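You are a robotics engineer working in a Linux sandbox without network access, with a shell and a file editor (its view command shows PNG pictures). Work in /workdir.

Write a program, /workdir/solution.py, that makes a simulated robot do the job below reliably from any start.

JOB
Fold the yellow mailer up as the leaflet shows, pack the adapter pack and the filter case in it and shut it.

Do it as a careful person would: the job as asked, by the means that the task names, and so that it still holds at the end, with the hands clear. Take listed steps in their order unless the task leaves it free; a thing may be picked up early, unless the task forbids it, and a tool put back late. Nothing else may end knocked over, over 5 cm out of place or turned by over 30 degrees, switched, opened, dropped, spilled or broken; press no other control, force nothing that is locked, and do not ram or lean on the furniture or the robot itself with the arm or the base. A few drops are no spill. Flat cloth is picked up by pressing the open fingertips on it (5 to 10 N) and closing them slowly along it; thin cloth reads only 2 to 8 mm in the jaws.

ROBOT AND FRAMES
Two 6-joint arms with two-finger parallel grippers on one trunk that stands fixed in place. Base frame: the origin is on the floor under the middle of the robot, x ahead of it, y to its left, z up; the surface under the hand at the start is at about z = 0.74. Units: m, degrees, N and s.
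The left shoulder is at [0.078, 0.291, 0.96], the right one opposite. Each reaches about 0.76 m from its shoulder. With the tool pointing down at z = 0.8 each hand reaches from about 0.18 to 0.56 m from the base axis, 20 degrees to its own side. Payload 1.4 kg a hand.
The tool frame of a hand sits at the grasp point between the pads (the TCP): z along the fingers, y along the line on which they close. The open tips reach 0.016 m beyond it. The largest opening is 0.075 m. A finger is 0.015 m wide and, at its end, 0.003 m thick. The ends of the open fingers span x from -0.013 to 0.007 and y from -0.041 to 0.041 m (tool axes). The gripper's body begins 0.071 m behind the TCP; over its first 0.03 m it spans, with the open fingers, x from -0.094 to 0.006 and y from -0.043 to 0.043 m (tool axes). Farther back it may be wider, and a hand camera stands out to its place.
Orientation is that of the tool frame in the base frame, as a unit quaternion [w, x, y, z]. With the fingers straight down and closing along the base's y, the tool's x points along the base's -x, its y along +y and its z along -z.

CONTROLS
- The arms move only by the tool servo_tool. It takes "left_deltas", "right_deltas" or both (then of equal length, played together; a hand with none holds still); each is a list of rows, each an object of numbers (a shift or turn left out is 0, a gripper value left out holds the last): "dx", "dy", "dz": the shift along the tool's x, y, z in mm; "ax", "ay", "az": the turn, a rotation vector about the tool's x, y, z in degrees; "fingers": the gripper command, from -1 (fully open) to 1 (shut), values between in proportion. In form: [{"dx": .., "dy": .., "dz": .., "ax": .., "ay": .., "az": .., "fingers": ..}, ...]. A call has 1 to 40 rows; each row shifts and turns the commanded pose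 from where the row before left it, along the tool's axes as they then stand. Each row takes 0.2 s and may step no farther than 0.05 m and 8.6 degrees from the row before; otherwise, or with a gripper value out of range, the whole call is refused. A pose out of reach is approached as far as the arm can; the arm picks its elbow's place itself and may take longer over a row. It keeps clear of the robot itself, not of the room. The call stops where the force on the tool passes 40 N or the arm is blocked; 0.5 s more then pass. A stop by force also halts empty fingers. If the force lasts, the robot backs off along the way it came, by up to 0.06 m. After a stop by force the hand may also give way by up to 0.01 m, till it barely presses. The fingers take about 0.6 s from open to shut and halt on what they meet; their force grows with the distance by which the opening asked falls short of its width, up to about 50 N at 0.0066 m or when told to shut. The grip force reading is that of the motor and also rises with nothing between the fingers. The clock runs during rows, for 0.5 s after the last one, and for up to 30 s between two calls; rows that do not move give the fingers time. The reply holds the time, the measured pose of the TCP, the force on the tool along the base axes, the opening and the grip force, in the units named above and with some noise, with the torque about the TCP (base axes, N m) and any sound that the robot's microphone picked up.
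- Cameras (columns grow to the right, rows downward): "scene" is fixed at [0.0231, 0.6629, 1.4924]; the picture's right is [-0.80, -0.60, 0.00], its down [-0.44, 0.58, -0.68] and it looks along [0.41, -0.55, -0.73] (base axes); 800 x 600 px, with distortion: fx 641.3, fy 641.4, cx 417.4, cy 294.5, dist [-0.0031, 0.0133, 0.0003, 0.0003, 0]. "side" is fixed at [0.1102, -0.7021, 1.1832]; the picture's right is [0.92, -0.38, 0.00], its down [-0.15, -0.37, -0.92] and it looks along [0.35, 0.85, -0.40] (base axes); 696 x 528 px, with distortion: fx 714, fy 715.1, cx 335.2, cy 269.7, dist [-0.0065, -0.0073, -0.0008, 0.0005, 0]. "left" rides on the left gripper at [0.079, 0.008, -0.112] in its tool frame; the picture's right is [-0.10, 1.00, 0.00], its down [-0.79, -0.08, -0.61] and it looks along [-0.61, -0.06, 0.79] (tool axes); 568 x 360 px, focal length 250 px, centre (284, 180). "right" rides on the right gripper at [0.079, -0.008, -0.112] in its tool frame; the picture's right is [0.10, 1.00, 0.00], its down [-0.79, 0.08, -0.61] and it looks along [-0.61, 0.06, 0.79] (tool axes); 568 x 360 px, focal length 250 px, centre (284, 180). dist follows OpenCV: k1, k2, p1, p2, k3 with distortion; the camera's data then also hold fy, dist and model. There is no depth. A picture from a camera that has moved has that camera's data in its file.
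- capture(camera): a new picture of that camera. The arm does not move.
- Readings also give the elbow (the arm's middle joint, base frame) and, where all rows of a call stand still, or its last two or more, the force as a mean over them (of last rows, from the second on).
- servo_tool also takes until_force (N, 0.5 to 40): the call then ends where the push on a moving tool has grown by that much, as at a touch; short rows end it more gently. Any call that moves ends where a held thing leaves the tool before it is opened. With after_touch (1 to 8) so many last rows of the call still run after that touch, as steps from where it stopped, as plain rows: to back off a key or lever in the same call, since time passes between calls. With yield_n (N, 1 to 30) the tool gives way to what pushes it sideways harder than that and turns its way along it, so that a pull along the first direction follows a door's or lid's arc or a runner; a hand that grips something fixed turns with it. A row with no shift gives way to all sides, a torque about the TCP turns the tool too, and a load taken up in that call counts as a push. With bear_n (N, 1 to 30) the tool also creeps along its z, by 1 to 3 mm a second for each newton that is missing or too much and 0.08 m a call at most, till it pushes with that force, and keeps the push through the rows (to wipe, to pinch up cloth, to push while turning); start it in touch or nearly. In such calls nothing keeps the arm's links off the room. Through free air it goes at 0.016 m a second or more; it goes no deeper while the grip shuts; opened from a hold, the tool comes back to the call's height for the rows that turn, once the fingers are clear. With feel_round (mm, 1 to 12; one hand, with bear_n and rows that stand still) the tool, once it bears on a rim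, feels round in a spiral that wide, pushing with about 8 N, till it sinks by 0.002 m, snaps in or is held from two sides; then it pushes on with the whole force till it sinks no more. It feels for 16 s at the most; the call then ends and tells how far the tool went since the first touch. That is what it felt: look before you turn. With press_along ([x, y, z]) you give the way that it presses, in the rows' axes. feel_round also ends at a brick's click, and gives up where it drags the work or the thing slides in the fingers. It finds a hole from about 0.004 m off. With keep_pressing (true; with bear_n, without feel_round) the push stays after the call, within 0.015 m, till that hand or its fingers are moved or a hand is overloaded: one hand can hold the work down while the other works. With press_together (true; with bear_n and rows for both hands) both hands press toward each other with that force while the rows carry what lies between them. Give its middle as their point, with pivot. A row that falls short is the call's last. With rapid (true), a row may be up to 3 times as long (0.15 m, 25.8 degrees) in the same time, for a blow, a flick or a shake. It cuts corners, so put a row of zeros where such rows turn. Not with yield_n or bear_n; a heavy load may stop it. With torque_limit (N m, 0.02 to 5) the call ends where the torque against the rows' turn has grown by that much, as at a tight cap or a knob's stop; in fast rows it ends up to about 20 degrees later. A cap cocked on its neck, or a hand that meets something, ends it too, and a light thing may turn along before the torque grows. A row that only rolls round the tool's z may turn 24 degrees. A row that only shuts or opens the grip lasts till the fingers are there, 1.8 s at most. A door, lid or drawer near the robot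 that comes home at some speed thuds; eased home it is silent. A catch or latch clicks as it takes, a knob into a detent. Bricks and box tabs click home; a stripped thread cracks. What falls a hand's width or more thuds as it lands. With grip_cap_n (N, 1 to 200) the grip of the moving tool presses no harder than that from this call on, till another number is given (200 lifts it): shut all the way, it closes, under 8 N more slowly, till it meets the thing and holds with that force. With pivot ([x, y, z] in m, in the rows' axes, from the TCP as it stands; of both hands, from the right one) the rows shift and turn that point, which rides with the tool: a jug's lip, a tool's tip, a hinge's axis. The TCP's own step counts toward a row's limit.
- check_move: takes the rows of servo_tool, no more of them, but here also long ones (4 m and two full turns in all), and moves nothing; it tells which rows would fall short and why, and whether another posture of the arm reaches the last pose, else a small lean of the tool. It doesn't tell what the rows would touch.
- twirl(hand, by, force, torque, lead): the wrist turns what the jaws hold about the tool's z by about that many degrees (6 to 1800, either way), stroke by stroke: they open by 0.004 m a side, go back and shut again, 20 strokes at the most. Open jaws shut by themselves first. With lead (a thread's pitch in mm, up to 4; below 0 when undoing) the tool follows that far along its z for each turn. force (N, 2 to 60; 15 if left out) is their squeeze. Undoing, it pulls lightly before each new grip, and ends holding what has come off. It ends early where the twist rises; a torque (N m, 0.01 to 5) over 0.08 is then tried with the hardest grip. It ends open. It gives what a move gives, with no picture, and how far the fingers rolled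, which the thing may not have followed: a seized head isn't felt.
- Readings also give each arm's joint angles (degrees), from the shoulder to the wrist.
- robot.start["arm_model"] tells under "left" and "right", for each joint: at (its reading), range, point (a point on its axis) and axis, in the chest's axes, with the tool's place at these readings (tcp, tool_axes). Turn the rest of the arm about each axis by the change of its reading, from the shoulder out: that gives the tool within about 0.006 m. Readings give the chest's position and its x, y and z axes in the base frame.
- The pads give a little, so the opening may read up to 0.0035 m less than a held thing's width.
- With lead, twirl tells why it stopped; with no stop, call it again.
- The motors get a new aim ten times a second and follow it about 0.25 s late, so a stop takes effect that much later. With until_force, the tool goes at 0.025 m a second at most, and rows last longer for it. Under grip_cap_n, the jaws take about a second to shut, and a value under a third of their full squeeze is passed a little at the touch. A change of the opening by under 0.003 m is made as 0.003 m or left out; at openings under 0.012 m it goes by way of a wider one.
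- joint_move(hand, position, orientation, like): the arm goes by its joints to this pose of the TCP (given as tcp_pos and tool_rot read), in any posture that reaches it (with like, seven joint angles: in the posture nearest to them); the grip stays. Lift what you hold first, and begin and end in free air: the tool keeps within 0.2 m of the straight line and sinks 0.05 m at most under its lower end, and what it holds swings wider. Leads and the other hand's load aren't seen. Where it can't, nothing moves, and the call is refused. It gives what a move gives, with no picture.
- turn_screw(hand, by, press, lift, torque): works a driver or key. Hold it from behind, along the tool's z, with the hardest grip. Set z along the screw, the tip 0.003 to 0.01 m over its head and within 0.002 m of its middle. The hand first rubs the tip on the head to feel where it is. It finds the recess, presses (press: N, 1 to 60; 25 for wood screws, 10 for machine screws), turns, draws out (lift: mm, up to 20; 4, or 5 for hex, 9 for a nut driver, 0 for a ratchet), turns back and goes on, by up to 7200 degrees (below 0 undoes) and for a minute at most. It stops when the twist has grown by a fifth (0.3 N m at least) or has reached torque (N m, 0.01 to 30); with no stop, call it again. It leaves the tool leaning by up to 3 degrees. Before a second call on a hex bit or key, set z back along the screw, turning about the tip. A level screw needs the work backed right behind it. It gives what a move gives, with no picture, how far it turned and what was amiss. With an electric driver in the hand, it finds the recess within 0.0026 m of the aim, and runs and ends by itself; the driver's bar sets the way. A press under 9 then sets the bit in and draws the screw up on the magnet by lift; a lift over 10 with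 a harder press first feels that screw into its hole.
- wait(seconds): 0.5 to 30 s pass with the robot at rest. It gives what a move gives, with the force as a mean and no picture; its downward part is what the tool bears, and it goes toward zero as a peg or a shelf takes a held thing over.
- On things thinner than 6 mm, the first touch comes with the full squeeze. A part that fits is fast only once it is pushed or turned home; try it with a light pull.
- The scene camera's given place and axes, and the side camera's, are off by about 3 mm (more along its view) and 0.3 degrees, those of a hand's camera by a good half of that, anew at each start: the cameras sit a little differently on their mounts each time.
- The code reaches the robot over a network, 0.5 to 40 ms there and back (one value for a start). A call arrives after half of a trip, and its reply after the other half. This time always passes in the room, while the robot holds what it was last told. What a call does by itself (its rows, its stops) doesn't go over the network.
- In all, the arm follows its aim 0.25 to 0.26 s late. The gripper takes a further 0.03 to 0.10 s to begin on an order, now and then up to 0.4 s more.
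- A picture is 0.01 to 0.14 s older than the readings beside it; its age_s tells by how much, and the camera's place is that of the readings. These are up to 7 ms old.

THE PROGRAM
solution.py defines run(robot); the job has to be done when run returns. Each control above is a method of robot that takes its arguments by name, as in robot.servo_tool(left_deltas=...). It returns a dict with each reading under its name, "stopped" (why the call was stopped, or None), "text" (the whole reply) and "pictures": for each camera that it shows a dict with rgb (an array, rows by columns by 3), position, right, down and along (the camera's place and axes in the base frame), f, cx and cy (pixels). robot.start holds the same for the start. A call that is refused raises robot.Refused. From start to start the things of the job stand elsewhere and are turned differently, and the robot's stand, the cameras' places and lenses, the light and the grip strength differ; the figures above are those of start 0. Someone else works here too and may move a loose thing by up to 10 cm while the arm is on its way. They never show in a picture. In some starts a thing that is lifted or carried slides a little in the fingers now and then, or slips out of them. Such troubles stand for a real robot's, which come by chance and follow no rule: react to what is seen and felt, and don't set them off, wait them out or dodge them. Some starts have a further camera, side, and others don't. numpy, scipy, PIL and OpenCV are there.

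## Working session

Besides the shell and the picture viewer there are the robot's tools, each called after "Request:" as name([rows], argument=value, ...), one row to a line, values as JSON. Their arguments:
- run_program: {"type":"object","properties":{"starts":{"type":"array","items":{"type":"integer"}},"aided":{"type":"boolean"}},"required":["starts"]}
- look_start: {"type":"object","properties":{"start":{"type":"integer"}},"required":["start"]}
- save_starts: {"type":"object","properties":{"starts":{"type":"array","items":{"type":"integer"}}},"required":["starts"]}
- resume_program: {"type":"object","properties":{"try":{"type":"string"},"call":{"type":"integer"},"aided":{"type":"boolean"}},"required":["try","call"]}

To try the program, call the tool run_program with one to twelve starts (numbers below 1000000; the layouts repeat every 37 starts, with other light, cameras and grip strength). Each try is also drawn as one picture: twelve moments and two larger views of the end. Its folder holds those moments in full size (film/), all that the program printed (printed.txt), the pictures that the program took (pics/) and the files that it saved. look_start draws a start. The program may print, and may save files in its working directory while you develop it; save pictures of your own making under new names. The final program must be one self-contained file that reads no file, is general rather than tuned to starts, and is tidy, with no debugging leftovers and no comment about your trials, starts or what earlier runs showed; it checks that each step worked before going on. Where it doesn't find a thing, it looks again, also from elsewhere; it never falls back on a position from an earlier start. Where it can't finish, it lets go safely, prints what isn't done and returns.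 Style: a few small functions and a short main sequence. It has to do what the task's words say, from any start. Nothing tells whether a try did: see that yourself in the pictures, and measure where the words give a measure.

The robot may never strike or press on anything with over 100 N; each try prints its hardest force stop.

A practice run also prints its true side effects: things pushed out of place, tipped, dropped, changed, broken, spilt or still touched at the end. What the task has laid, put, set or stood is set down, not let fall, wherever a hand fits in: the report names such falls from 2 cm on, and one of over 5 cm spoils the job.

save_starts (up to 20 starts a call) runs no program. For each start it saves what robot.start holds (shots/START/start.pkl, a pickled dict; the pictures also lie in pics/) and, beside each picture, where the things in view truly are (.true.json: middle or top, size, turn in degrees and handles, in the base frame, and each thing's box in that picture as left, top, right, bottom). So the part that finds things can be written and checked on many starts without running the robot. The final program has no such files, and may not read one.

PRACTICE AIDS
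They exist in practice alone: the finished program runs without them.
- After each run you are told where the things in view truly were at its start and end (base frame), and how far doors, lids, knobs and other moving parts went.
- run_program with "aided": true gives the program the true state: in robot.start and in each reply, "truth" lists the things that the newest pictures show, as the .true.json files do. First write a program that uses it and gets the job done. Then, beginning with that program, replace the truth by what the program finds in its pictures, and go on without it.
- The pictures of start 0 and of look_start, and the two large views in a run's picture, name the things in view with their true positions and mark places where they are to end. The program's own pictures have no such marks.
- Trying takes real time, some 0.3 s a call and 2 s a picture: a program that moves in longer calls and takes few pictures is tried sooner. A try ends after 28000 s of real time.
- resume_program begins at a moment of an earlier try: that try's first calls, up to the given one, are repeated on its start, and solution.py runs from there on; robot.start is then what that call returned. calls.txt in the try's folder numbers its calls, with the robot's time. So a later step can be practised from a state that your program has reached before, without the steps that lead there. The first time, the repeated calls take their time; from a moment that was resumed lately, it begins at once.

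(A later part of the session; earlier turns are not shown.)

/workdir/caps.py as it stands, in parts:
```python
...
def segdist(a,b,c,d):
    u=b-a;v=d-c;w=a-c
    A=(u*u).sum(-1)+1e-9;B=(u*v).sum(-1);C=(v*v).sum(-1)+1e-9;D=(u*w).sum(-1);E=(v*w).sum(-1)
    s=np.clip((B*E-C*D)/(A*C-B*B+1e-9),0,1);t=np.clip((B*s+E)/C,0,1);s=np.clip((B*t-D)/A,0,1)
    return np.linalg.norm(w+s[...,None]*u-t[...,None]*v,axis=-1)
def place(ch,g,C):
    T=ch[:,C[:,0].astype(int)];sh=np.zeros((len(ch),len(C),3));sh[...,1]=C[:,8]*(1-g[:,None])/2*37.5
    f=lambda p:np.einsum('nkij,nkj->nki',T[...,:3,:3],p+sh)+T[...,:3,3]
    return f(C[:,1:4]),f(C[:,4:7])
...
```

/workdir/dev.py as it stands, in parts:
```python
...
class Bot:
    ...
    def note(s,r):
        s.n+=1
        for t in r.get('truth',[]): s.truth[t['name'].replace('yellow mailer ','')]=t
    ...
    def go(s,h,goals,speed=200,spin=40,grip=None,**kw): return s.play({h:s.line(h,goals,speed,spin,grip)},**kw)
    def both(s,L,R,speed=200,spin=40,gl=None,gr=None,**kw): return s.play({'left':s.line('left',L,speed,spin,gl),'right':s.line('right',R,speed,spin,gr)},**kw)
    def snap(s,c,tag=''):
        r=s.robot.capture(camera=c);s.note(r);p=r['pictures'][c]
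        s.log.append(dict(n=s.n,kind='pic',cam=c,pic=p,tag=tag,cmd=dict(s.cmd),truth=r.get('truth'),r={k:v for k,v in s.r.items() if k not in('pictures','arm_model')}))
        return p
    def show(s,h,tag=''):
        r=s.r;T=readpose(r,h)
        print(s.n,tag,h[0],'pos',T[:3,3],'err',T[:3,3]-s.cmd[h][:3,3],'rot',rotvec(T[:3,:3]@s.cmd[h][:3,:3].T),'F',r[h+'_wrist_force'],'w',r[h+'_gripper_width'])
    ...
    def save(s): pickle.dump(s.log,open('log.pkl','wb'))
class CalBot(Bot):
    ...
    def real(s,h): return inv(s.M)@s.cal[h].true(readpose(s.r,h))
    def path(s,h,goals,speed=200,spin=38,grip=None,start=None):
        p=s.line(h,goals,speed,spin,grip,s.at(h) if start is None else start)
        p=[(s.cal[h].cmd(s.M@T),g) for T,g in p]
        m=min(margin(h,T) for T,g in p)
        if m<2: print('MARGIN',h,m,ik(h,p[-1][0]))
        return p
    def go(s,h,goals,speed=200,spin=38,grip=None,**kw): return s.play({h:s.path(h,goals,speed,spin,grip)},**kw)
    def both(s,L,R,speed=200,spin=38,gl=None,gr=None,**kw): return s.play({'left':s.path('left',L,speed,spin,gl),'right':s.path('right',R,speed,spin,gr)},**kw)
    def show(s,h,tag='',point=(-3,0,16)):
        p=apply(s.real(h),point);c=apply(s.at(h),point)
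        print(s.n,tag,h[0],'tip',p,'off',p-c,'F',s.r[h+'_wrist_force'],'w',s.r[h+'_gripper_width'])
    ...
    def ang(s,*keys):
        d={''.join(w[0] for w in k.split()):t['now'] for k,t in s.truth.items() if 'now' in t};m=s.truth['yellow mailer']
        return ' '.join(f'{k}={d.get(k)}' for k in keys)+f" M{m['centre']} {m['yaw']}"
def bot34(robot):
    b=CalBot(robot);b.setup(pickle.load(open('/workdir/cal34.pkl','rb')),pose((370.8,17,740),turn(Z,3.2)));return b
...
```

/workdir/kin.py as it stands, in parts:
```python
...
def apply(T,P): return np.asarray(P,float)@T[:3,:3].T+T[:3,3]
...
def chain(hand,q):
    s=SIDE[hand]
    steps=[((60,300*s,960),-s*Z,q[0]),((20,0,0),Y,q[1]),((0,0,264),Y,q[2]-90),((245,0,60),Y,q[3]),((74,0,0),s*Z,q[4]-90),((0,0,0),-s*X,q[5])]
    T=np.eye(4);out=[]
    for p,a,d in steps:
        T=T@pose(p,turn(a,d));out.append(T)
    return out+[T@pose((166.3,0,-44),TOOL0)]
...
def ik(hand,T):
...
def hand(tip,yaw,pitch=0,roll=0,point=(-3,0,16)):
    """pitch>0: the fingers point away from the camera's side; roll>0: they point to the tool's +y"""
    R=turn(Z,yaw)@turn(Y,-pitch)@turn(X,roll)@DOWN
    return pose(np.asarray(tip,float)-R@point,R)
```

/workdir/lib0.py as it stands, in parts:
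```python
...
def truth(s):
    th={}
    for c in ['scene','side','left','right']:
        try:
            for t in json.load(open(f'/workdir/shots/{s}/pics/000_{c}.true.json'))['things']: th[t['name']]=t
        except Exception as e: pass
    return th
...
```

```bash
cd /workdir; cat caps.py; cat blank0.py; cat lib0.py; cat solution.py; ls runs; ls start0 start0/pics
```

```text
import pickle,re
from kin import *
from scipy.optimize import least_squares
np.set_printoptions(precision=0,suppress=True,linewidth=200)
# link, a(3), b(3), r, finger flag
C0=[(1,0,0,20,0,0,250,40,0),(2,0,0,0,40,0,60,42,0),(2,40,0,60,235,0,60,30,0),(3,0,-10,0,0,10,0,32,0),(3,10,0,10,60,0,55,28,0),(3,74,0,45,74,0,65,28,0),(4,0,0,0,30,0,0,29,0),(5,30,0,0,70,0,0,29,0),
 (6,-82,-30,-92,-82,30,-92,15,0),(6,-8,-32,-82,-8,32,-82,12,0),(6,-15,0,-118,70,0,-114,7,0),(6,79,0,-112,79,1,-112,18,0),
 (6,-3,2,12,-3,8,-60,5,1),(6,-3,-2,12,-3,-8,-60,5,-1),(6,-6,2,10,-50,8,-55,5,1),(6,-6,-2,10,-50,-8,-55,5,-1),(6,-50,8,-55,-90,8,-66,7,1),(6,-50,-8,-55,-90,-8,-66,7,-1)]
C0=np.array(C0,float)
def segdist(a,b,c,d):
    u=b-a;v=d-c;w=a-c
    A=(u*u).sum(-1)+1e-9;B=(u*v).sum(-1);C=(v*v).sum(-1)+1e-9;D=(u*w).sum(-1);E=(v*w).sum(-1)
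    s=np.clip((B*E-C*D)/(A*C-B*B+1e-9),0,1);t=np.clip((B*s+E)/C,0,1);s=np.clip((B*t-D)/A,0,1)
    return np.linalg.norm(w+s[...,None]*u-t[...,None]*v,axis=-1)
def place(ch,g,C):
    T=ch[:,C[:,0].astype(int)];sh=np.zeros((len(ch),len(C),3));sh[...,1]=C[:,8]*(1-g[:,None])/2*37.5
    f=lambda p:np.einsum('nkij,nkj->nki',T[...,:3,:3],p+sh)+T[...,:3,3]
    return f(C[:,1:4]),f(C[:,4:7])
if __name__=='__main__':
    o=pickle.load(open('runs/013_start34/keep.pkl','rb'));S=[]
    for e in o:
        m=re.search(r'\(row (\d+): ([^;]*); short by ([\d.]+)',e['t']);P=e['P'];other=np.array(chain('right',ik('right',e['oread'])))
        def add(T,kind,edge): S.append((np.array(chain('left',ik('left',T))),other,e['gl'],e['gr'],kind,edge))
        if not m:
            for k in (15,25,32,39): add(P[k],0,0)
        elif int(m.group(1))>1 and 'meet' in m.group(2):
            k=int(m.group(1))-1;st=np.linalg.norm(P[1][:3,3]-P[0][:3,3])
            add(blend(P[k],P[k-1],min(1,float(m.group(3))*1000/st)*.5+.2),0 if 'other' in m.group(2) else 1,1)
    L=np.array([s[0] for s in S]);R=np.array([s[1] for s in S]);gl,gr,kind,edge=[np.array([s[i] for s in S]) for i in (2,3,4,5)]
    def dist(C,sh):
        a,b=place(L,gl,C);c,d=place(R,gr,C)
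        D=segdist(a[:,:,None],b[:,:,None],c[:,None],d[:,None])-C[:,7][:,None]-C[:,7]
        t=np.linspace(0,1,9)[:,None];p=a[:,2:,None]+t*(b-a)[:,2:,None]
        dx=p[...,0]-sh[0];dz=np.maximum(p[...,2]-sh[2],sh[1]-p[...,2])
        B=(np.hypot(np.maximum(dx,0),np.maximum(dz,0))+np.minimum(np.maximum(dx,dz),0)).min(-1)-C[2:,7]
        return D,B
    def unpack(v):
        C=C0.copy();C[:12,1:8]+=v[:84].reshape(12,7);f=v[84:105].reshape(3,7);C[12::2,1:8]+=f;C[13::2,1:8]+=f*[1,-1,1,1,-1,1,1]
        return C,np.array([135,840,895])+v[105:108]
    def res(v):
        D,B=dist(*unpack(v));d=np.where(kind==0,D.min((1,2)),B.min(1))
        return np.r_[np.where(edge==1,d,np.minimum(d,0))/3,v[:105]/8,v[105:]/30]
    print(np.percentile(res(np.zeros(108))[:len(S)][(edge==1)&(kind==0)]*3,[0,10,30,50,70,90,100]))
    r=least_squares(res,np.zeros(108),loss='soft_l1',max_nfev=60);C,sh=unpack(r.x);print(C,sh)
    e=r.fun[:len(S)]*3
    for k in (0,1): print(np.percentile(e[(edge==1)&(kind==k)],[0,5,30,50,70,95,100]))
    print(np.sort(e[edge==0])[:8])
    D,B=dist(C,sh);import collections
    print(collections.Counter([int(i) for n in np.where((edge==1)&(kind==0))[0] for i in np.unravel_index(D[n].argmin(),D[n].shape)]))
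    pickle.dump((C,sh),open('caps.pkl','wb'))
import numpy as np,cv2
from kin import *
from scipy.ndimage import map_coordinates
from scipy.optimize import least_squares
HALF=[(-106.5,0),(-109.7,7.8),(-117.5,11),(-117.5,85),(-115.5,85.5),(-114,113),(-99.5,137.5),(-63,137.5),(-59,133),(-59,88),(-57.5,88),(-57.5,149.5),(-54,149.5),(-51,216),(-41,216),(-38,219.5),(-22,219.5),(-19,216),
      (19,216),(22,219.5),(38,219.5),(41,216),(51,216),(54,149.5),(57.5,149.5),(57.5,88),(59,88),(59,133),(63,137.5),(99.5,137.5),(114,113),(115.5,85.5),(118,85),(119,78),(121.5,89),(127,99),(138,111),(152,121),(170,130),(203,130),(221,77.5),(227.5,77.5),(227.5,73),(264,72.5),(273,70),(279,64),(281.5,55),(281.5,0)]
OUT=np.array(HALF+[(x,-y) for x,y in HALF[-2:0:-1]],float)
def yellowness(rgb):
    f=cv2.GaussianBlur(rgb.astype(np.float32),(0,0),0.7)
    return (np.minimum(f[...,0],f[...,1]*1.25)-f[...,2])/(f[...,0]+f[...,1]+30)*2
def campose(cam): return pose(np.array(cam['position'])*1000,Rot.from_matrix(np.array([cam['right'],cam['down'],cam['along']]).T).as_matrix())
def proj(cam,P):
    z=np.maximum(P[...,2],1);x=P[...,0]/z;y=P[...,1]/z
    if 'dist' in cam:
        k1,k2,p1,p2,k3=cam['dist'];r=x*x+y*y
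        g=1+k1*r+k2*r*r+k3*r**3
        x,y=x*g+2*p1*x*y+p2*(r+2*x*x),y*g+p1*(r+2*y*y)+2*p2*x*y
    return np.stack([cam['cx']-.5+cam['f']*x,cam['cy']-.5+cam.get('fy',cam['f'])*y],-1)
def samples(step=4):
    P=[];N=[]
    for a,b in zip(OUT,np.roll(OUT,-1,0)):
        L=np.linalg.norm(b-a)
        if L<8 or (abs(a[0]-b[0])<.1 and 57<abs(a[0])<60): continue
        d=(b-a)/L
        for t in np.arange(3,L-2,step): P.append([*(a+t*d),0]);N.append([-d[1],d[0],0])
    return np.array(P),np.array(N)
SP,SN=samples()
def delta(v): return pose(v[:3],Rot.from_rotvec(v[3:],degrees=True).as_matrix())
def edges(cam,Yl,C,reach):
    """C: blank -> camera"""
    Pc=apply(C,SP);u=proj(cam,Pc);t=proj(cam,apply(C,SP+np.cross(SN,Z)))-u;n=np.stack([-t[:,1],t[:,0]],1);n/=np.linalg.norm(n,axis=1)[:,None]+1e-9
    n*=np.sign(((proj(cam,apply(C,SP+SN))-u)*n).sum(1))[:,None]
    s=np.arange(-reach-3,reach+3.1,.5);q=u[:,None]+s[None,:,None]*n[:,None]
    H,W=Yl.shape;ok=(Pc[:,2]>20)&(q[...,0].min(1)>0)&(q[...,0].max(1)<W-1)&(q[...,1].min(1)>0)&(q[...,1].max(1)<H-1)
    G=cam['rgb'].astype(np.float32)
    prof=map_coordinates(Yl,[q[...,1],q[...,0]],order=1,mode='nearest');br=map_coordinates(G[...,2],[q[...,1],q[...,0]],order=1,mode='nearest')
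    rb=map_coordinates((G[...,0]+G[...,1])/2-G[...,2],[q[...,1],q[...,0]],order=1,mode='nearest')
    g=rb[:,4:-8]-rb[:,8:-4];k=np.argmax(g*(1-.3*np.abs(s[6:-6])/reach),1);i=np.arange(len(k));k=k+6
    ok&=(prof[i,k-5]>.4)&(prof[i,k+6]<.25)
    hi=rb[i,k-5];lo=rb[i,k+5];w=np.stack([rb[i,k+j] for j in range(-4,5)],1)
    off=s[k]-2.25+.5*np.clip((w-lo[:,None])/(hi-lo+1e-6)[:,None],0,1).sum(1)
    return ok,u+off[:,None]*n,n
def fit(cam,C,sched=(30,20,12,8,5,3,3)):
    Yl=yellowness(cam['rgb'])
    for reach in sched:
        ok,u,n=edges(cam,Yl,C,reach)
        f=lambda v:((proj(cam,apply(delta(v)@C,SP[ok]))-u[ok])*n[ok]).sum(1)
        r=least_squares(f,np.zeros(6),loss='cauchy',f_scale=reach/6);C=delta(r.x)@C
    return C,ok.sum(),np.median(np.abs(r.fun))
def draw(cam,C):
    im=cam['rgb'][...,::-1].copy();cv2.polylines(im,[np.round(proj(cam,apply(C,OUT@np.eye(2,3)))*16).astype(np.int32)],True,(255,0,255),1,cv2.LINE_AA,4);return im
import json,pickle,numpy as np,cv2
def truth(s):
    th={}
    for c in ['scene','side','left','right']:
        try:
            for t in json.load(open(f'/workdir/shots/{s}/pics/000_{c}.true.json'))['things']: th[t['name']]=t
        except Exception as e: pass
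    return th
def start(s): return pickle.load(open(f'/workdir/shots/{s}/start.pkl','rb'))
def project(cam,P):
    P=np.asarray(P,float)-cam['position']
    x,y,z=P@cam['right'],P@cam['down'],P@cam['along']
    x=x/z;y=y/z
    if 'dist' in cam:
        k1,k2,p1,p2,k3=cam['dist'];r=x*x+y*y
        g=1+k1*r+k2*r*r+k3*r**3
        x,y=x*g+2*p1*x*y+p2*(r+2*x*x),y*g+p1*(r+2*y*y)+2*p2*x*y
    return np.stack([cam['cx']+cam['f']*x,cam['cy']+cam.get('fy',cam['f'])*y],-1)
def mpose(th):
    # least squares pose from all parts
    m=th['yellow mailer'];return np.array(m['centre']),np.radians(m['yaw']+90)
import sys;sys.path.insert(0,'/workdir')
from dev import *
import re
def run(robot):
    b=Bot(robot);rng=np.random.default_rng(5);out=[]
    def rnd(h,c):
        while True:
            T=hand(c,rng.uniform(-140,30) if h=='left' else rng.uniform(-30,140),rng.uniform(-25,55),rng.uniform(-45,45))
            if margin(h,T)>6 and T[2,2]<-.55 and apply(T,[-44,0,-170])[0]>240: return T
    b.both(hand((300,300,880),-30,10),hand((350,-150,860),40,20),gl=1,gr=1)
    for k in range(9):
        R=rnd('right',(rng.uniform(340,430),rng.uniform(-40,60),830))
        g=1 if k%2 else -1
        if not b.both(b.cmd['left'],[R,R],gl=1 if k%3 else -1,gr=g): continue
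        for j in range(28):
            for tr in range(50):
                tgt=apply(R,[-3,0,16])+rng.normal(0,1,3)*[35,25,20]
                T=rnd('left',tgt);d=np.array([rng.uniform(-1,1),1,rng.uniform(-.1,.5)]);d/=np.linalg.norm(d)
                P=[pose(T[:3,3]+d*s,T[:3,:3]) for s in np.linspace(210,-24,40)]
                if min(margin('left',p) for p in P[::6])>3 and apply(P[0],[-44,0,-170])[0]>230: break
            t=b.check(left=P);m=re.search(r'\(row (\d+): ([^;]*); short by ([\d.]+)',t)
            out.append(dict(other=b.cmd['right'],oread=readpose(b.r,'right'),P=P,t=t[:260],gl=b.grip['left'],gr=g))
    b.both(hand((350,200,880),-30,10),hand((350,-350,900),0,0),gl=1,gr=1)
    for j in range(70):
        T=rnd('left',(420,rng.uniform(-20,300),rng.uniform(742,880)))
        P=[pose(T[:3,3]-X*s,T[:3,:3]) for s in np.linspace(20,300,40)]
        t=b.check(left=P);out.append(dict(other=b.cmd['right'],oread=readpose(b.r,'right'),P=P,t=t[:260],gl=1,gr=1))
    pickle.dump(out,open('keep.pkl','wb'))
003_start0
004_start0
005_start34
006_start34
007_start34
008_start34
009_start34
010_start34
011_start34
012_start34
013_start34
start0:
pics

start0/pics:
000_left.json
000_left.png
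000_right.json
000_right.png
000_scene.json
000_scene.png
000_side.json
000_side.png
```

View /workdir/start0/pics/000_scene.png

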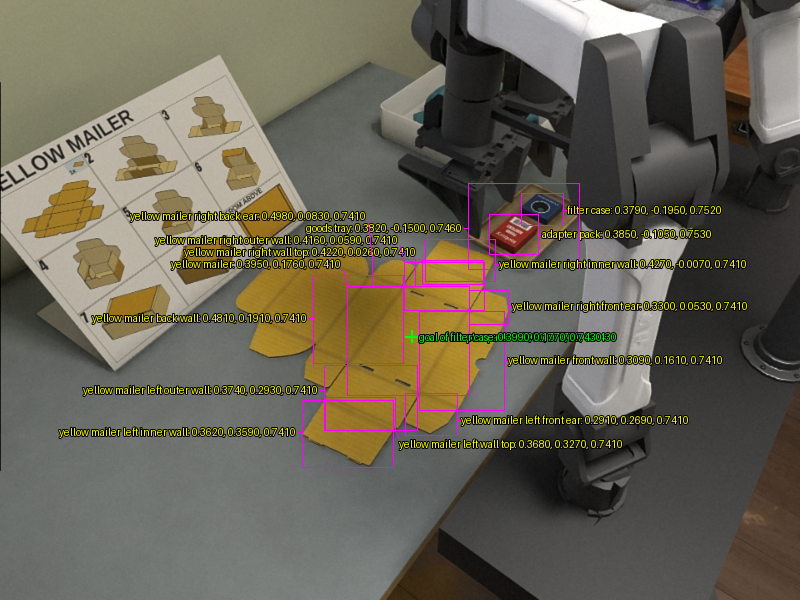

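```bash
cd /workdir; ls v pics runs/009_start34 runs/011_start34; cat runs/009_start34/calls.txt | head -60; python -c "
import lib0,json
th=lib0.truth(34)
for k,v in th.items(): print(k,json.dumps(v)[:400])
"
```

```text
pics:

runs/009_start34:
calls.txt
film
film.png
log.pkl
pics
printed.txt
solution.py

runs/011_start34:
calls.txt
film
film.png
log.pkl
pics
printed.txt
solution.py

v:
a.png
b.png
c.png
r2.png
r26.png
r7.png
1 0.1 s capture
2 4.0 s servo_tool
3 5.6 s servo_tool
4 6.5 s servo_tool
5 7.2 s servo_tool
6 7.9 s servo_tool
7 8.6 s servo_tool
8 9.3 s servo_tool
9 9.3 s capture
10 10.1 s servo_tool
11 10.8 s servo_tool
12 11.5 s servo_tool
13 12.2 s servo_tool
14 12.9 s servo_tool
15 13.9 s servo_tool
16 14.8 s servo_tool
17 14.8 s capture
yellow mailer {"name": "yellow mailer", "centre": [0.371, 0.017, 0.741], "size": [0.176, 0.113, 0.003], "yaw": -87.0, "tilt": 0, "foot_top_z": [0.74, 0.743], "box": [557, 186, 568, 197]}
adapter pack {"name": "adapter pack", "centre": [0.537, -0.299, 0.753], "size": [0.052, 0.072, 0.018], "yaw": -126.0, "tilt": 0, "foot_top_z": [0.744, 0.762], "box": [412, 213, 437, 235]}
yellow mailer inside {"name": "yellow mailer inside", "top": [0.375, 0.017, 0.743], "size": [0.132, 0.086], "yaw": -87.0}
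filter case {"name": "filter case", "centre": [0.463, -0.247, 0.752], "size": [0.056, 0.056, 0.017], "yaw": -126.0, "tilt": 0, "foot_top_z": [0.744, 0.761], "box": [433, 187, 481, 224]}
yellow mailer front wall {"name": "yellow mailer front wall", "centre": [0.284, 0.012, 0.741], "moves": "turns", "axis": [-0.05, 1.0, 0.0], "pivot": [0.314, 0.014, 0.741], "now": 0.0, "shut_open": [90.0, 0.0]}
yellow mailer left front ear {"name": "yellow mailer left front ear", "centre": [0.279, 0.122, 0.741], "handles": [[0.282, 0.142, 0.741]], "moves": "turns", "axis": [1.0, 0.05, 0.0], "pivot": [0.278, 0.097, 0.741], "now": -0.0, "shut_open": [90.0, 0.0]}
yellow mailer left outer wall {"name": "yellow mailer left outer wall", "centre": [0.364, 0.136, 0.741], "moves": "turns", "axis": [1.0, 0.05, 0.0], "pivot": [0.366, 0.105, 0.741], "now": -0.0, "shut_open": [90.0, 0.0]}
yellow mailer right front ear {"name": "yellow mailer right front ear", "centre": [0.291, -0.097, 0.741], "handles": [[0.296, -0.116, 0.741]], "moves": "turns", "axis": [-1.0, -0.05, 0.0], "pivot": [0.288, -0.072, 0.741], "now": -0.0, "shut_open": [90.0, 0.0]}
yellow mailer left wall top {"name": "yellow mailer left wall top", "centre": [0.362, 0.17, 0.741], "moves": "turns", "axis": [1.0, 0.05, 0.0], "pivot": [0.362, 0.166, 0.741], "now": 0.0, "shut_open": [90.0, 0.0]}
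yellow mailer left inner wall {"name": "yellow mailer left inner wall", "centre": [0.36, 0.203, 0.741], "handles": [[0.359, 0.225, 0.741]], "moves": "turns", "axis": [1.0, 0.05, 0.0], "pivot": [0.362, 0.173, 0.741], "now": 0.0, "shut_open": [90.0, 0.0]}
yellow mailer right outer wall {"name": "yellow mailer right outer wall", "centre": [0.377, -0.102, 0.741], "moves": "turns", "axis": [-1.0, -0.05, 0.0], "pivot": [0.375, -0.071, 0.741], "now": -0.0, "shut_open": [90.0, 0.0], "box": [523, 146, 568, 197]}
yellow mailer back wall {"name": "yellow mailer back wall", "centre": [0.458, 0.022, 0.741], "moves": "turns", "axis": [0.05, -1.0, 0.0], "pivot": [0.427, 0.02, 0.741], "now": -0.0, "shut_open": [90.0, 0.0], "box": [535, 197, 568, 221]}
yellow mailer left back ear {"name": "yellow mailer left back ear", "centre": [0.45, 0.132, 0.741], "handles": [[0.445, 0.151, 0.741]], "moves": "turns", "axis": [1.0, 0.05, 0.0], "pivot": [0.454, 0.107, 0.741], "now": 0.0, "shut_open": [90.0, 0.0]}
yellow mailer right wall top {"name": "yellow mailer right wall top", "centre": [0.379, -0.135, 0.741], "moves": "turns", "axis": [-1.0, -0.05, 0.0], "pivot": [0.379, -0.132, 0.741], "now": 0.0, "shut_open": [90.0, 0.0], "box": [523, 141, 568, 194]}
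yellow mailer right back ear {"name": "yellow mailer right back ear", "centre": [0.462, -0.088, 0.741], "handles": [[0.459, -0.108, 0.741]], "moves": "turns", "axis": [-1.0, -0.05, 0.0], "pivot": [0.463, -0.063, 0.741], "now": 0.0, "shut_open": [90.0, 0.0], "box": [515, 196, 557, 219]}
yellow mailer right inner wall {"name": "yellow mailer right inner wall", "centre": [0.381, -0.169, 0.741], "handles": [[0.382, -0.191, 0.741]], "moves": "turns", "axis": [-1.0, -0.05, 0.0], "pivot": [0.379, -0.139, 0.741], "now": 0.0, "shut_open": [90.0, 0.0], "box": [490, 139, 568, 194]}
```

```bash
cd /workdir; cat runs/011_start34/solution.py; cat runs/011_start34/printed.txt | head -40
cat >> dev.py <<'E'
import caps as _c
_C,_SH=pickle.load(open('/workdir/caps.pkl','rb'))
def gap(TL,TR,gl=1,gr=1):
    ql,qr=ik('left',TL),ik('right',TR)
    a,b=_c.place(np.array([chain('left',ql)]),np.array([gl]),_C);c,d=_c.place(np.array([chain('right',qr)]),np.array([gr]),_C)
    D=_c.segdist(a[:,:,None],b[:,:,None],c[:,None],d[:,None])-_C[:,7][:,None]-_C[:,7]
    return D.min(),np.unravel_index(D[0].argmin(),D[0].shape)
def shelf(h,T,g=1):
    a,b=_c.place(np.array([chain(h,ik(h,T))]),np.array([g]),_C)
    t=np.linspace(0,1,9)[:,None];p=a[:,2:,None]+t*(b-a)[:,2:,None]
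    dx=p[...,0]-_SH[0];dz=np.maximum(p[...,2]-_SH[2],_SH[1]-p[...,2])
    return ((np.hypot(np.maximum(dx,0),np.maximum(dz,0))+np.minimum(np.maximum(dx,dz),0)).min(-1)-_C[2:,7]).min()
E
```

```text
import sys;sys.path.insert(0,'/workdir')
from dev import *
def run(robot):
    b=bot34(robot);b.snap('scene')
    Rr=lambda z:hand((25,0,z),70,15)
    L=lambda x,z,lean=10:aim((x,22,z),-90,lean,-15)
    b.both([L(-100,120),L(-123,20)],[Rr(120),Rr(20)],gl=1,gr=-1)
    b.both(L(-123,2),Rr(-6),speed=30);b.show('left');b.show('right')
    for push in [10,18,26]:
        b.go('left',[L(-122,10),L(-122,1.5)],speed=40);b.show('left','down')
        b.go('left',L(-118.5+push,1.5),speed=20);b.show('left',push)
        for z in [4,7,12,20]:
            b.go('left',L(-56.5-np.sqrt(62**2-z*z)+push,z),speed=20);b.show('left',z);print(b.ang('fw'))
        if b.truth['front wall']['now']>10:break
    else:
        b.save();return
    b.snap('left')
    for x,z in [(-95,35),(-75,45),(-60,42),(-45,40),(-30,33),(-20,22)]:
        b.go('left',L(x,z),speed=40);b.show('left');print('in',b.ang('fw'))
        if x>-80: b.go('left',L(-110,42),speed=80);print('out',b.ang('fw'))
    b.r=robot.wait(seconds=5);b.note(b.r);print('5s',b.ang('fw'))
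    b.save()
3  l tip [-123.3   21.3    3. ] off [-0.3 -0.7  1. ] F [-0.1, -0.8, 1.3] w 0.0
3  r tip [24.8 -0.4  1.1] off [-0.2 -0.4  7.1] F [-2.1, -2.7, 14.8] w 0.0749
4 down l tip [-123.5   20.6    1.6] off [-1.5 -1.4  0.1] F [-0.6, 2.0, 4.4] w 0.0
5 10 l tip [-121.4   21.4    1.2] off [-12.9  -0.6  -0.3] F [-6.4, 0.0, 9.6] w 0.0
6 4 l tip [-117.9   23.2    1.7] off [-9.5  1.2 -2.3] F [-6.2, 1.2, 4.3] w 0.0
fw=0.0 M[0.371, 0.017, 0.741] -87.0
7 7 l tip [-117.6   23.1    5.2] off [-9.5  1.1 -1.8] F [-2.7, -1.3, -2.1] w 0.0
fw=2.1 M[0.371, 0.017, 0.741] -87.0
8 12 l tip [-109.4   22.9   11.4] off [-2.1  0.9 -0.6] F [-1.0, 0.3, -3.8] w 0.0
fw=1.3 M[0.371, 0.017, 0.741] -87.0
9 20 l tip [-106.3   22.1   18.4] off [-1.1  0.1 -1.6] F [0.0, 0.0, -1.9] w 0.0
fw=1.3 M[0.371, 0.017, 0.741] -87.0
10 down l tip [-121.    22.9    1.6] off [1.  0.9 0.1] F [-2.6, 4.2, 7.4] w 0.0
11 18 l tip [-118.5   23.7    1.1] off [-18.    1.7  -0.4] F [-9.0, 1.2, 11.7] w 0.0
12 4 l tip [-117.2   23.7    1.7] off [-16.8   1.7  -2.3] F [-1.8, -4.1, 1.1] w 0.0
fw=1.3 M[0.371, 0.017, 0.741] -87.0
13 7 l tip [-115.8   24.1    2.5] off [-15.7   2.1  -4.5] F [-4.9, -1.7, -2.0] w 0.0
fw=1.3 M[0.372, 0.018, 0.741] -87.0
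14 12 l tip [-115.8   24.4    7.2] off [-16.5   2.4  -4.8] F [-3.4, -2.0, -3.3] w 0.0
fw=4.5 M[0.372, 0.018, 0.741] -87.0
15 20 l tip [-100.3   23.7   18.6] off [-3.1  1.7 -1.4] F [-0.3, -1.1, -1.2] w 0.0
fw=0.6 M[0.372, 0.018, 0.741] -87.0
16 down l tip [-122.2   23.6    1.7] off [-0.2  1.6  0.2] F [0.9, -0.1, 3.7] w 0.0
17 26 l tip [-115.5   24.2    1. ] off [-23.    2.2  -0.5] F [-10.1, 0.5, 12.5] w 0.0
18 4 l tip [-115.5   23.9    1.5] off [-23.1   1.9  -2.5] F [-4.9, -4.0, 6.5] w 0.0
fw=0.1 M[0.372, 0.018, 0.741] -87.0
19 7 l tip [-115.3   26.9    2.3] off [-23.2   4.9  -4.7] F [-5.3, -1.4, -1.1] w 0.0
fw=0.0 M[0.372, 0.018, 0.741] -87.0
20 12 l tip [-96.9  24.9  11. ] off [-5.6  2.9 -1. ] F [-1.5, -1.2, -1.2] w 0.0
fw=0.3 M[0.372, 0.018, 0.741] -87.0
21 20 l tip [-91.6  22.   17.4] off [-2.4 -0.  -2.6] F [-0.4, 1.6, -1.8] w 0.0
fw=0.3 M[0.372, 0.018, 0.741] -87.0
```

```bash
cd /workdir; cat > solution.py <<'E'
import sys;sys.path.insert(0,'/workdir')
from dev import *
def run(robot):
    b=bot34(robot);b.snap('scene')
    L=lambda z:hand((0,35,z),-20,10,-5)
    R=lambda y,z,lean=20:hand((0,y,z),0,0,lean)
    A=('row','rwt','riw')
    b.both([L(120),L(20)],[R(-226,120),R(-226,20)],gl=-1,gr=1)
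    b.both(L(-6),R(-224,1),speed=30);b.show('left');b.show('right')
    b.snap('right');b.snap('scene');b.snap('side')
    b.go('right',[R(-206,1.5),R(-204,6),R(-203,16),R(-198,30)],speed=50);b.show('right');print(b.ang(*A))
    b.snap('side')
    if b.truth['right outer wall']['now']+b.truth['right inner wall']['now']<4:
        b.save();return
    b.go('right',[R(-170,40),R(-130,45,10)],speed=80);b.show('right');print(b.ang(*A))
    b.go('right',[R(-190,45,20)],speed=80);b.show('right');print('back',b.ang(*A))
    b.go('right',[R(-130,45,10),R(-100,45,0),R(-90,45,-10)],speed=80);b.show('right');print('in',b.ang(*A))
    b.snap('side')
    b.go('right',[R(-190,45,20)],speed=80);b.show('right');print('back',b.ang(*A))
    b.r=robot.wait(seconds=5);b.note(b.r);print('5s',b.ang(*A))
    b.snap('side')
    b.save()
E
```

```text
(no output)
```

Request:
run_program(starts=[34], aided=true)

```text
start 34: the program ran to its end; ended at 7 s after 8 calls; force stops 0; side effects: mailer is still touched; picture: runs/014_start34/film.png
truly, at the start (base frame, m): yellow mailer middle [0.371, 0.017, 0.741], turned -87.0 degrees; adapter pack middle [0.537, -0.299, 0.753], turned -126.0 degrees; yellow mailer inside top [0.375, 0.017, 0.743], turned -87.0 degrees; filter case middle [0.463, -0.247, 0.752], turned -126.0 degrees; yellow mailer front wall middle [0.284, 0.012, 0.741], turned to 0.0 degrees (shut 90.0, open 0.0); yellow mailer left front ear middle [0.279, 0.122, 0.741], turned to -0.0 degrees (shut 90.0, open 0.0); yellow mailer left outer wall middle [0.364, 0.136, 0.741], turned to -0.0 degrees (shut 90.0, open 0.0); yellow mailer right front ear middle [0.291, -0.097, 0.741], turned to -0.0 degrees (shut 90.0, open 0.0); yellow mailer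 left wall top middle [0.362, 0.17, 0.741], turned to 0.0 degrees (shut 90.0, open 0.0); yellow mailer left inner wall middle [0.36, 0.203, 0.741], turned to 0.0 degrees (shut 90.0, open 0.0); yellow mailer right outer wall middle [0.377, -0.102, 0.741], turned to -0.0 degrees (shut 90.0, open 0.0); yellow mailer back wall middle [0.458, 0.022, 0.741], turned to -0.0 degrees (shut 90.0, open 0.0); yellow mailer left back ear middle [0.45, 0.132, 0.741], turned to 0.0 degrees (shut 90.0, open 0.0); yellow mailer right wall top middle [0.379, -0.135, 0.741], turned to 0.0 degrees (shut 90.0, open 0.0); yellow mailer right back ear middle [0.462, -0.088, 0.741], turned to 0.0 degrees (shut 90.0, open 0.0); yellow mailer right inner wall middle [0.381, -0.169, 0.741], turned to 0.0 degrees (shut 90.0, open 0.0)
truly, at the end (base frame, m): yellow mailer middle [0.371, 0.017, 0.741], turned -87.0 degrees; adapter pack middle [0.537, -0.299, 0.753], turned -126.0 degrees; yellow mailer inside top [0.375, 0.017, 0.743], turned -87.0 degrees; filter case middle [0.463, -0.247, 0.752], turned -126.0 degrees; yellow mailer right inner wall middle [0.381, -0.169, 0.742], turned to -0.0 degrees (shut 90.0, open 0.0); yellow mailer right wall top middle [0.379, -0.135, 0.742], turned to -0.0 degrees (shut 90.0, open 0.0); yellow mailer left outer wall middle [0.364, 0.136, 0.741], turned to 0.0 degrees (shut 90.0, open 0.0); yellow mailer front wall middle [0.284, 0.012, 0.742], turned to 0.0 degrees (shut 90.0, open 0.0); yellow mailer right outer wall middle [0.377, -0.102, 0.742], turned to -0.0 degrees (shut 90.0, open 0.0); yellow mailer back wall middle [0.458, 0.022, 0.741], turned to 0.0 degrees (shut 90.0, open 0.0); yellow mailer left front ear middle [0.279, 0.122, 0.742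], turned to 0.0 degrees (shut 90.0, open 0.0); yellow mailer left back ear middle [0.45, 0.132, 0.741], turned to 0.0 degrees (shut 90.0, open 0.0); yellow mailer left wall top middle [0.362, 0.17, 0.742], turned to -0.0 degrees (shut 90.0, open 0.0); yellow mailer right front ear middle [0.291, -0.097, 0.742], turned to -0.0 degrees (shut 90.0, open 0.0); yellow mailer right back ear middle [0.462, -0.088, 0.742], turned to -0.0 degrees (shut 90.0, open 0.0); yellow mailer left inner wall middle [0.36, 0.203, 0.742], turned to -0.0 degrees (shut 90.0, open 0.0)
truly, parts that move: yellow mailer front wall turns from 90 (shut) to 0 (open) degrees: 0 at the start, 0 to 0 on the way, 0 at the end; yellow mailer left front ear turns from 90 (shut) to 0 (open) degrees: -0 at the start, -0 to -0 on the way, 0 at the end; yellow mailer left outer wall turns from 90 (shut) to 0 (open) degrees: -0 at the start, -0 to -0 on the way, 0 at the end; yellow mailer right front ear turns from 90 (shut) to 0 (open) degrees: -0 at the start, -0 to -0 on the way, -0 at the end; yellow mailer left wall top turns from 90 (shut) to 0 (open) degrees: 0 at the start, 0 to 0 on the way, -0 at the end; yellow mailer left inner wall turns from 90 (shut) to 0 (open) degrees: 0 at the start, 0 to 0 on the way, -0 at the end; yellow mailer right outer wall turns from 90 (shut) to 0 (open) degrees: -0 at the start, -0 to -0 on the way, -0 at the end; yellow mailer back wall turns from 90 (shut) to 0 (open) degrees: -0 at the start, -0 to -0 on the way, 0 at the end
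3  l tip [ 2. 35.  4.] off [ 2. -0. 10.] F [0.6, -2.3, 22.2] w 0.0746
3  r tip [   1. -225.    1.] off [ 1. -1. -0.] F [0.5, -0.1, 1.0] w 0.0
7  r tip [  -1. -200.   28.] off [-1. -2. -2.] F [-0.2, -0.1, -0.8] w 0.0
row=-0.0 rwt=-0.0 riw=-0.0 M[0.371, 0.017, 0.741] -87.0
```

```bash
cd /workdir; sed -i 's/^np.set_printoptions(precision=0.*$//' caps.py; ls runs/014_start34/pics runs/014_start34/film; python -c "
import cv2,glob,numpy as np
f=sorted(glob.glob('runs/014_start34/pics/*right.png'))[-1];a=cv2.imread(f)
f=sorted(glob.glob('runs/014_start34/pics/*side.png'));b=cv2.imread(f[-2])
print(f)
a=cv2.resize(a,None,fx=1.6,fy=1.6,interpolation=cv2.INTER_CUBIC)
b=cv2.resize(b,(int(696*576/528),576))
cv2.imwrite('v/a.png',np.hstack([a,b]))"
```

```text
runs/014_start34/film:
00_0s.png
01_0s.png
02_0s.png
03_0s.png
04_0s.png
05_0s.png
06_5s.png
07_5s.png
08_5s.png
09_5s.png
10_7s.png
11_7s.png

runs/014_start34/pics:
000_left.json
000_left.png
000_right.json
000_right.png
000_scene.json
000_scene.png
000_side.json
000_side.png
001_scene.json
001_scene.png
004_right.json
004_right.png
005_scene.json
005_scene.png
006_side.json
006_side.png
008_side.json
008_side.png
['runs/014_start34/pics/000_side.png', 'runs/014_start34/pics/006_side.png', 'runs/014_start34/pics/008_side.png']
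```

View /workdir/v/a.png

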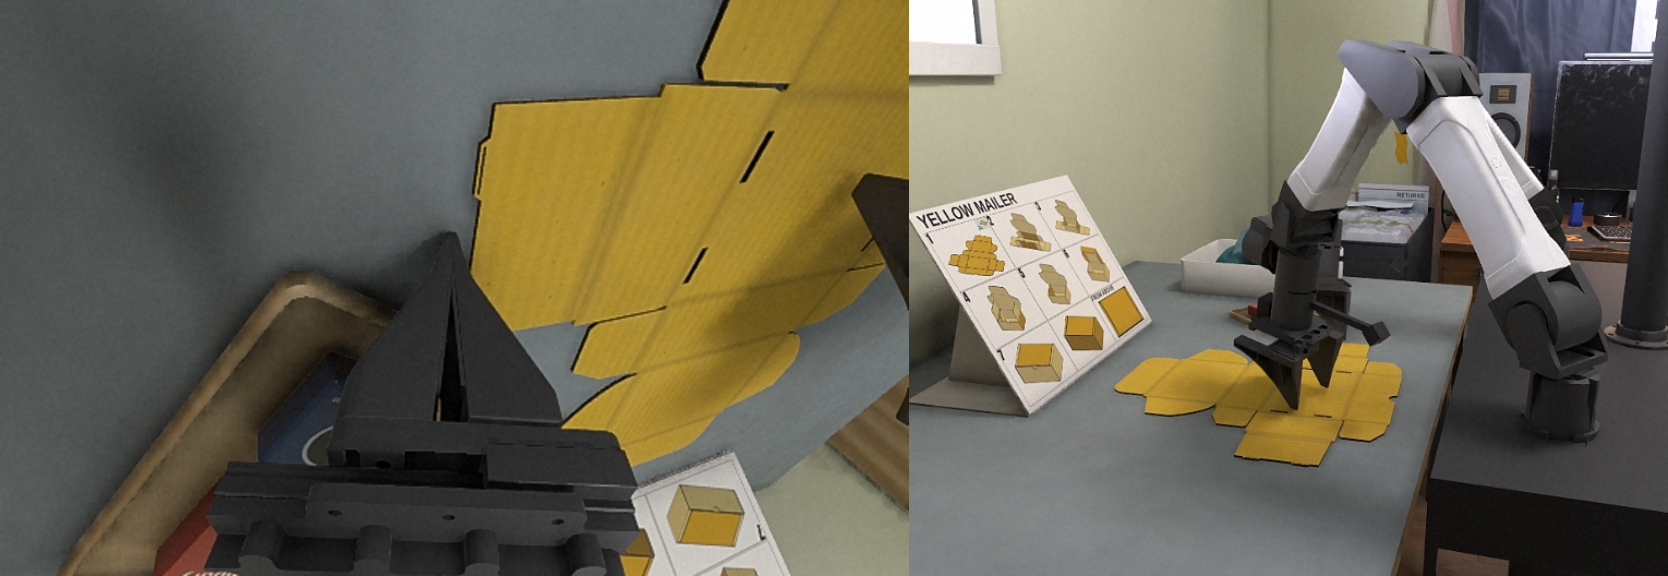

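```bash
cd /workdir; cat > solution.py <<'E'
import sys;sys.path.insert(0,'/workdir')
from dev import *
def run(robot):
    b=bot34(robot);b.snap('scene')
    L=lambda z:hand((0,45,z),-20,10,-5)
    P=(-3,-37.5,16)
    R=lambda y,z,lean=20:hand((0,y,z),0,0,lean,P)
    A=('row','rwt','riw')
    b.both([L(120),L(20)],[R(-226,120,5),R(-226,20,5)],gl=-1,gr=-1)
    b.go('left',L(-4),speed=30);b.show('left')
    for lean in (5,12,20,30):
        b.go('right',[R(-222,20,lean),R(-222,4,lean)],speed=100);b.show('right','above',P)
        b.go('right',R(-222,-2,lean),speed=30);b.show('right','down',P)
        z=apply(b.real('right'),P)[2]
        b.go('right',[R(-222,z,lean),R(-206,z,lean)],speed=40);b.show('right','push',P)
        b.go('right',[R(-205,10,lean)],speed=50);b.show('right','up',P);print(b.ang(*A))
        b.go('right',[R(-203,25,lean)],speed=50);b.show('right','up',P);print(b.ang(*A))
        b.go('right',[R(-226,25,lean)],speed=100);print('away',b.ang(*A))
    b.save()
E
```

```text
(no output)
```

Request:
run_program(starts=[34], aided=true)

```text
start 34: the program ran to its end; ended at 28 s after 27 calls; force stops 0; side effects: mailer is still touched; picture: runs/015_start34/film.png
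truly, at the start (base frame, m): yellow mailer middle [0.371, 0.017, 0.741], turned -87.0 degrees; adapter pack middle [0.537, -0.299, 0.753], turned -126.0 degrees; yellow mailer inside top [0.375, 0.017, 0.743], turned -87.0 degrees; filter case middle [0.463, -0.247, 0.752], turned -126.0 degrees; yellow mailer front wall middle [0.284, 0.012, 0.741], turned to 0.0 degrees (shut 90.0, open 0.0); yellow mailer left front ear middle [0.279, 0.122, 0.741], turned to -0.0 degrees (shut 90.0, open 0.0); yellow mailer left outer wall middle [0.364, 0.136, 0.741], turned to -0.0 degrees (shut 90.0, open 0.0); yellow mailer right front ear middle [0.291, -0.097, 0.741], turned to -0.0 degrees (shut 90.0, open 0.0); yellow mailer left wall top middle [0.362, 0.17, 0.741], turned to 0.0 degrees (shut 90.0, open 0.0); yellow mailer left inner wall middle [0.36, 0.203, 0.741], turned to 0.0 degrees (shut 90.0, open 0.0); yellow mailer right outer wall middle [0.377, -0.102, 0.741], turned to -0.0 degrees (shut 90.0, open 0.0); yellow mailer back wall middle [0.458, 0.022, 0.741], turned to -0.0 degrees (shut 90.0, open 0.0); yellow mailer left back ear middle [0.45, 0.132, 0.741], turned to 0.0 degrees (shut 90.0, open 0.0); yellow mailer right wall top middle [0.379, -0.135, 0.741], turned to 0.0 degrees (shut 90.0, open 0.0); yellow mailer right back ear middle [0.462, -0.088, 0.741], turned to 0.0 degrees (shut 90.0, open 0.0); yellow mailer right inner wall middle [0.381, -0.169, 0.741], turned to 0.0 degrees (shut 90.0, open 0.0)
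truly, at the end (base frame, m): yellow mailer middle [0.371, 0.017, 0.742], turned -87.0 degrees; adapter pack middle [0.537, -0.299, 0.753], turned -126.0 degrees; yellow mailer inside top [0.375, 0.018, 0.743], turned -87.0 degrees; filter case middle [0.463, -0.247, 0.752], turned -126.0 degrees; yellow mailer right inner wall middle [0.38, -0.169, 0.742], turned to 0.6 degrees (shut 90.0, open 0.0); yellow mailer left outer wall middle [0.364, 0.136, 0.742], turned to 0.2 degrees (shut 90.0, open 0.0); yellow mailer right wall top middle [0.379, -0.135, 0.742], turned to 0.5 degrees (shut 90.0, open 0.0); yellow mailer front wall middle [0.284, 0.013, 0.742], turned to 0.0 degrees (shut 90.0, open 0.0); yellow mailer right outer wall middle [0.377, -0.102, 0.742], turned to -0.1 degrees (shut 90.0, open 0.0); yellow mailer back wall middle [0.458, 0.022, 0.742], turned to 0.0 degrees (shut 90.0, open 0.0); yellow mailer left front ear middle [0.279, 0.122, 0.742], turned to 0.2 degrees (shut 90.0, open 0.0); yellow mailer left wall top middle [0.362, 0.17, 0.742], turned to -0.0 degrees (shut 90.0, open 0.0); yellow mailer left back ear middle [0.45, 0.132, 0.742], turned to 0.2 degrees (shut 90.0, open 0.0); yellow mailer right front ear middle [0.291, -0.097, 0.742], turned to -0.0 degrees (shut 90.0, open 0.0); yellow mailer right back ear middle [0.462, -0.088, 0.742], turned to -0.0 degrees (shut 90.0, open 0.0); yellow mailer left inner wall middle [0.361, 0.203, 0.742], turned to -0.0 degrees (shut 90.0, open 0.0)
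truly, parts that move: yellow mailer front wall turns from 90 (shut) to 0 (open) degrees: 0 at the start, 0 to 0 on the way, 0 at the end; yellow mailer left front ear turns from 90 (shut) to 0 (open) degrees: -0 at the start, -0 to 0.2 on the way, 0.2 at the end; yellow mailer left outer wall turns from 90 (shut) to 0 (open) degrees: -0 at the start, -0 to 0.2 on the way, 0.2 at the end; yellow mailer right front ear turns from 90 (shut) to 0 (open) degrees: -0 at the start, -0 to -0 on the way, -0 at the end; yellow mailer left wall top turns from 90 (shut) to 0 (open) degrees: 0 at the start, 0 to 0 on the way, -0 at the end; yellow mailer left inner wall turns from 90 (shut) to 0 (open) degrees: 0 at the start, 0 to 0 on the way, -0 at the end; yellow mailer right outer wall turns from 90 (shut) to 0 (open) degrees: -0 at the start, -0.1 to 6.9 on the way, -0.1 at the end; yellow mailer back wall turns from 90 (shut) to 0 (open) degrees: -0 at the start, -0 to -0 on the way, 0 at the end
3  l tip [ 1.2 44.5  4.6] off [ 1.2 -0.5  8.6] F [-1.7, 0.2, 18.2] w 0.0749
4 above r tip [   1.3 -222.2    4.5] off [ 1.3 -0.2  0.5] F [-1.8, -0.6, 2.3] w 0.0749
5 down r tip [   0.3 -222.6   -1.3] off [ 0.3 -0.6  0.7] F [1.5, -0.7, 0.6] w 0.0749
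6 push r tip [  -0.9 -212.8   -1.3] off [-0.9 -6.8  0. ] F [-4.8, -4.8, 1.9] w 0.0749
7 up r tip [  -0.5 -212.4    9.2] off [-0.5 -7.4 -0.8] F [0.4, -1.7, -1.8] w 0.0749
row=3.4 rwt=1.6 riw=1.3 M[0.371, 0.017, 0.741] -87.0
8 up r tip [  -0.3 -209.8   24.1] off [-0.3 -6.8 -0.9] F [0.6, -2.7, -1.5] w 0.0749
row=6.9 rwt=5.0 riw=4.5 M[0.371, 0.017, 0.742] -87.0
away row=-0.1 rwt=0.4 riw=0.5 M[0.371, 0.017, 0.742] -87.0
10 above r tip [   1.1 -221.7    4.4] off [1.1 0.3 0.4] F [-1.4, -0.6, 3.0] w 0.0749
11 down r tip [   0.5 -221.3   -0.7] off [0.5 0.7 1.3] F [0.3, 0.0, 0.9] w 0.0749
12 push r tip [   0.8 -212.9   -0.3] off [ 0.8 -6.9  0.4] F [-2.6, -3.3, 0.8] w 0.0749
13 up r tip [   0.9 -212.4    8.1] off [ 0.9 -7.4 -1.9] F [0.0, -1.6, -2.1] w 0.0749
row=2.9 rwt=1.3 riw=1.0 M[0.371, 0.017, 0.742] -87.0
14 up r tip [   1.  -206.4   23.6] off [ 1.  -3.4 -1.4] F [-2.9, -1.4, -0.6] w 0.0749
row=-0.1 rwt=0.6 riw=0.7 M[0.371, 0.017, 0.742] -87.0
away row=-0.0 rwt=0.6 riw=0.7 M[0.371, 0.017, 0.742] -87.0
16 above r tip [   0.1 -222.     5.1] off [ 0.1 -0.   1.1] F [-1.7, -0.5, 1.8] w 0.0749
17 down r tip [   0.3 -221.6   -1.2] off [0.3 0.4 0.8] F [-0.5, 0.7, 2.3] w 0.0749
18 push r tip [  -0.5 -212.6   -1.1] off [-0.5 -6.6  0.1] F [2.1, -3.5, 1.5] w 0.0749
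19 up r tip [  -0.6 -212.4    8.2] off [-0.6 -7.4 -1.8] F [0.1, -2.8, -2.1] w 0.0749
row=3.2 rwt=1.5 riw=1.2 M[0.37, 0.017, 0.742] -87.0
20 up r tip [  -0.2 -210.5   21.6] off [-0.2 -7.5 -3.4] F [0.9, -2.6, -1.1] w 0.0749
row=6.6 rwt=4.3 riw=3.8 M[0.37, 0.017, 0.742] -87.0
away row=-0.1 rwt=0.4 riw=0.6 M[0.37, 0.017, 0.742] -87.0
22 above r tip [  -0.5 -223.6    4.3] off [-0.5 -1.6  0.3] F [-6.3, -0.5, 2.6] w 0.0749
23 down r tip [  -0.8 -223.9   -0.5] off [-0.8 -1.9  1.5] F [0.8, 0.5, 1.3] w 0.0749
24 push r tip [  -0.8 -212.8   -0.7] off [-0.8 -6.8 -0.2] F [3.0, -4.2, -1.2] w 0.0749
25 up r tip [  -0.8 -212.5    7.5] off [-0.8 -7.5 -2.5] F [0.4, -2.8, -2.3] w 0.0749
row=2.7 rwt=1.2 riw=1.0 M[0.371, 0.017, 0.742] -87.0
26 up r tip [  -0.7 -210.5   22. ] off [-0.7 -7.5 -3. ] F [0.4, -3.5, -2.0] w 0.0749
row=6.1 rwt=4.6 riw=4.1 M[0.371, 0.017, 0.742] -87.0
away row=-0.1 rwt=0.5 riw=0.6 M[0.371, 0.017, 0.742] -87.0
```

```bash
cd /workdir; cat > solution.py <<'E'
import sys;sys.path.insert(0,'/workdir')
from dev import *
def run(robot):
    b=bot34(robot);b.snap('scene')
    L=lambda z:hand((0,20,z),-90,35,0)
    P=(-3,-37.5,16)
    R=lambda y,z,lean=30:hand((0,y,z),0,0,lean,P)
    A=('row','rwt','riw')
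    b.both([L(120),L(20)],[R(-222,120),R(-222,20)],gl=-1,gr=-1)
    b.both(L(-4),R(-222,-.5),speed=40);b.show('left')
    b.go('right',[R(-206,-.5),R(-205,10),R(-202,25),R(-180,28),R(-150,36)],speed=50);b.show('right','up',P);print(b.ang(*A))
    for y,z,lean in[(-150,36,30),(-125,45,25),(-105,50,15),(-90,50,10),(-75,48,10),(-60,42,10)]:
        if not b.go('right',R(y,z,lean),speed=80): break
        b.show('right','in',P);print(b.ang(*A))
        if y==-90:b.snap('side')
        b.go('right',R(-175,30),speed=80);print('  back',b.ang(*A))
    b.r=robot.wait(seconds=5);b.note(b.r);print('5s',b.ang(*A))
    b.snap('side')
    b.save()
E
```

```text
(no output)
```

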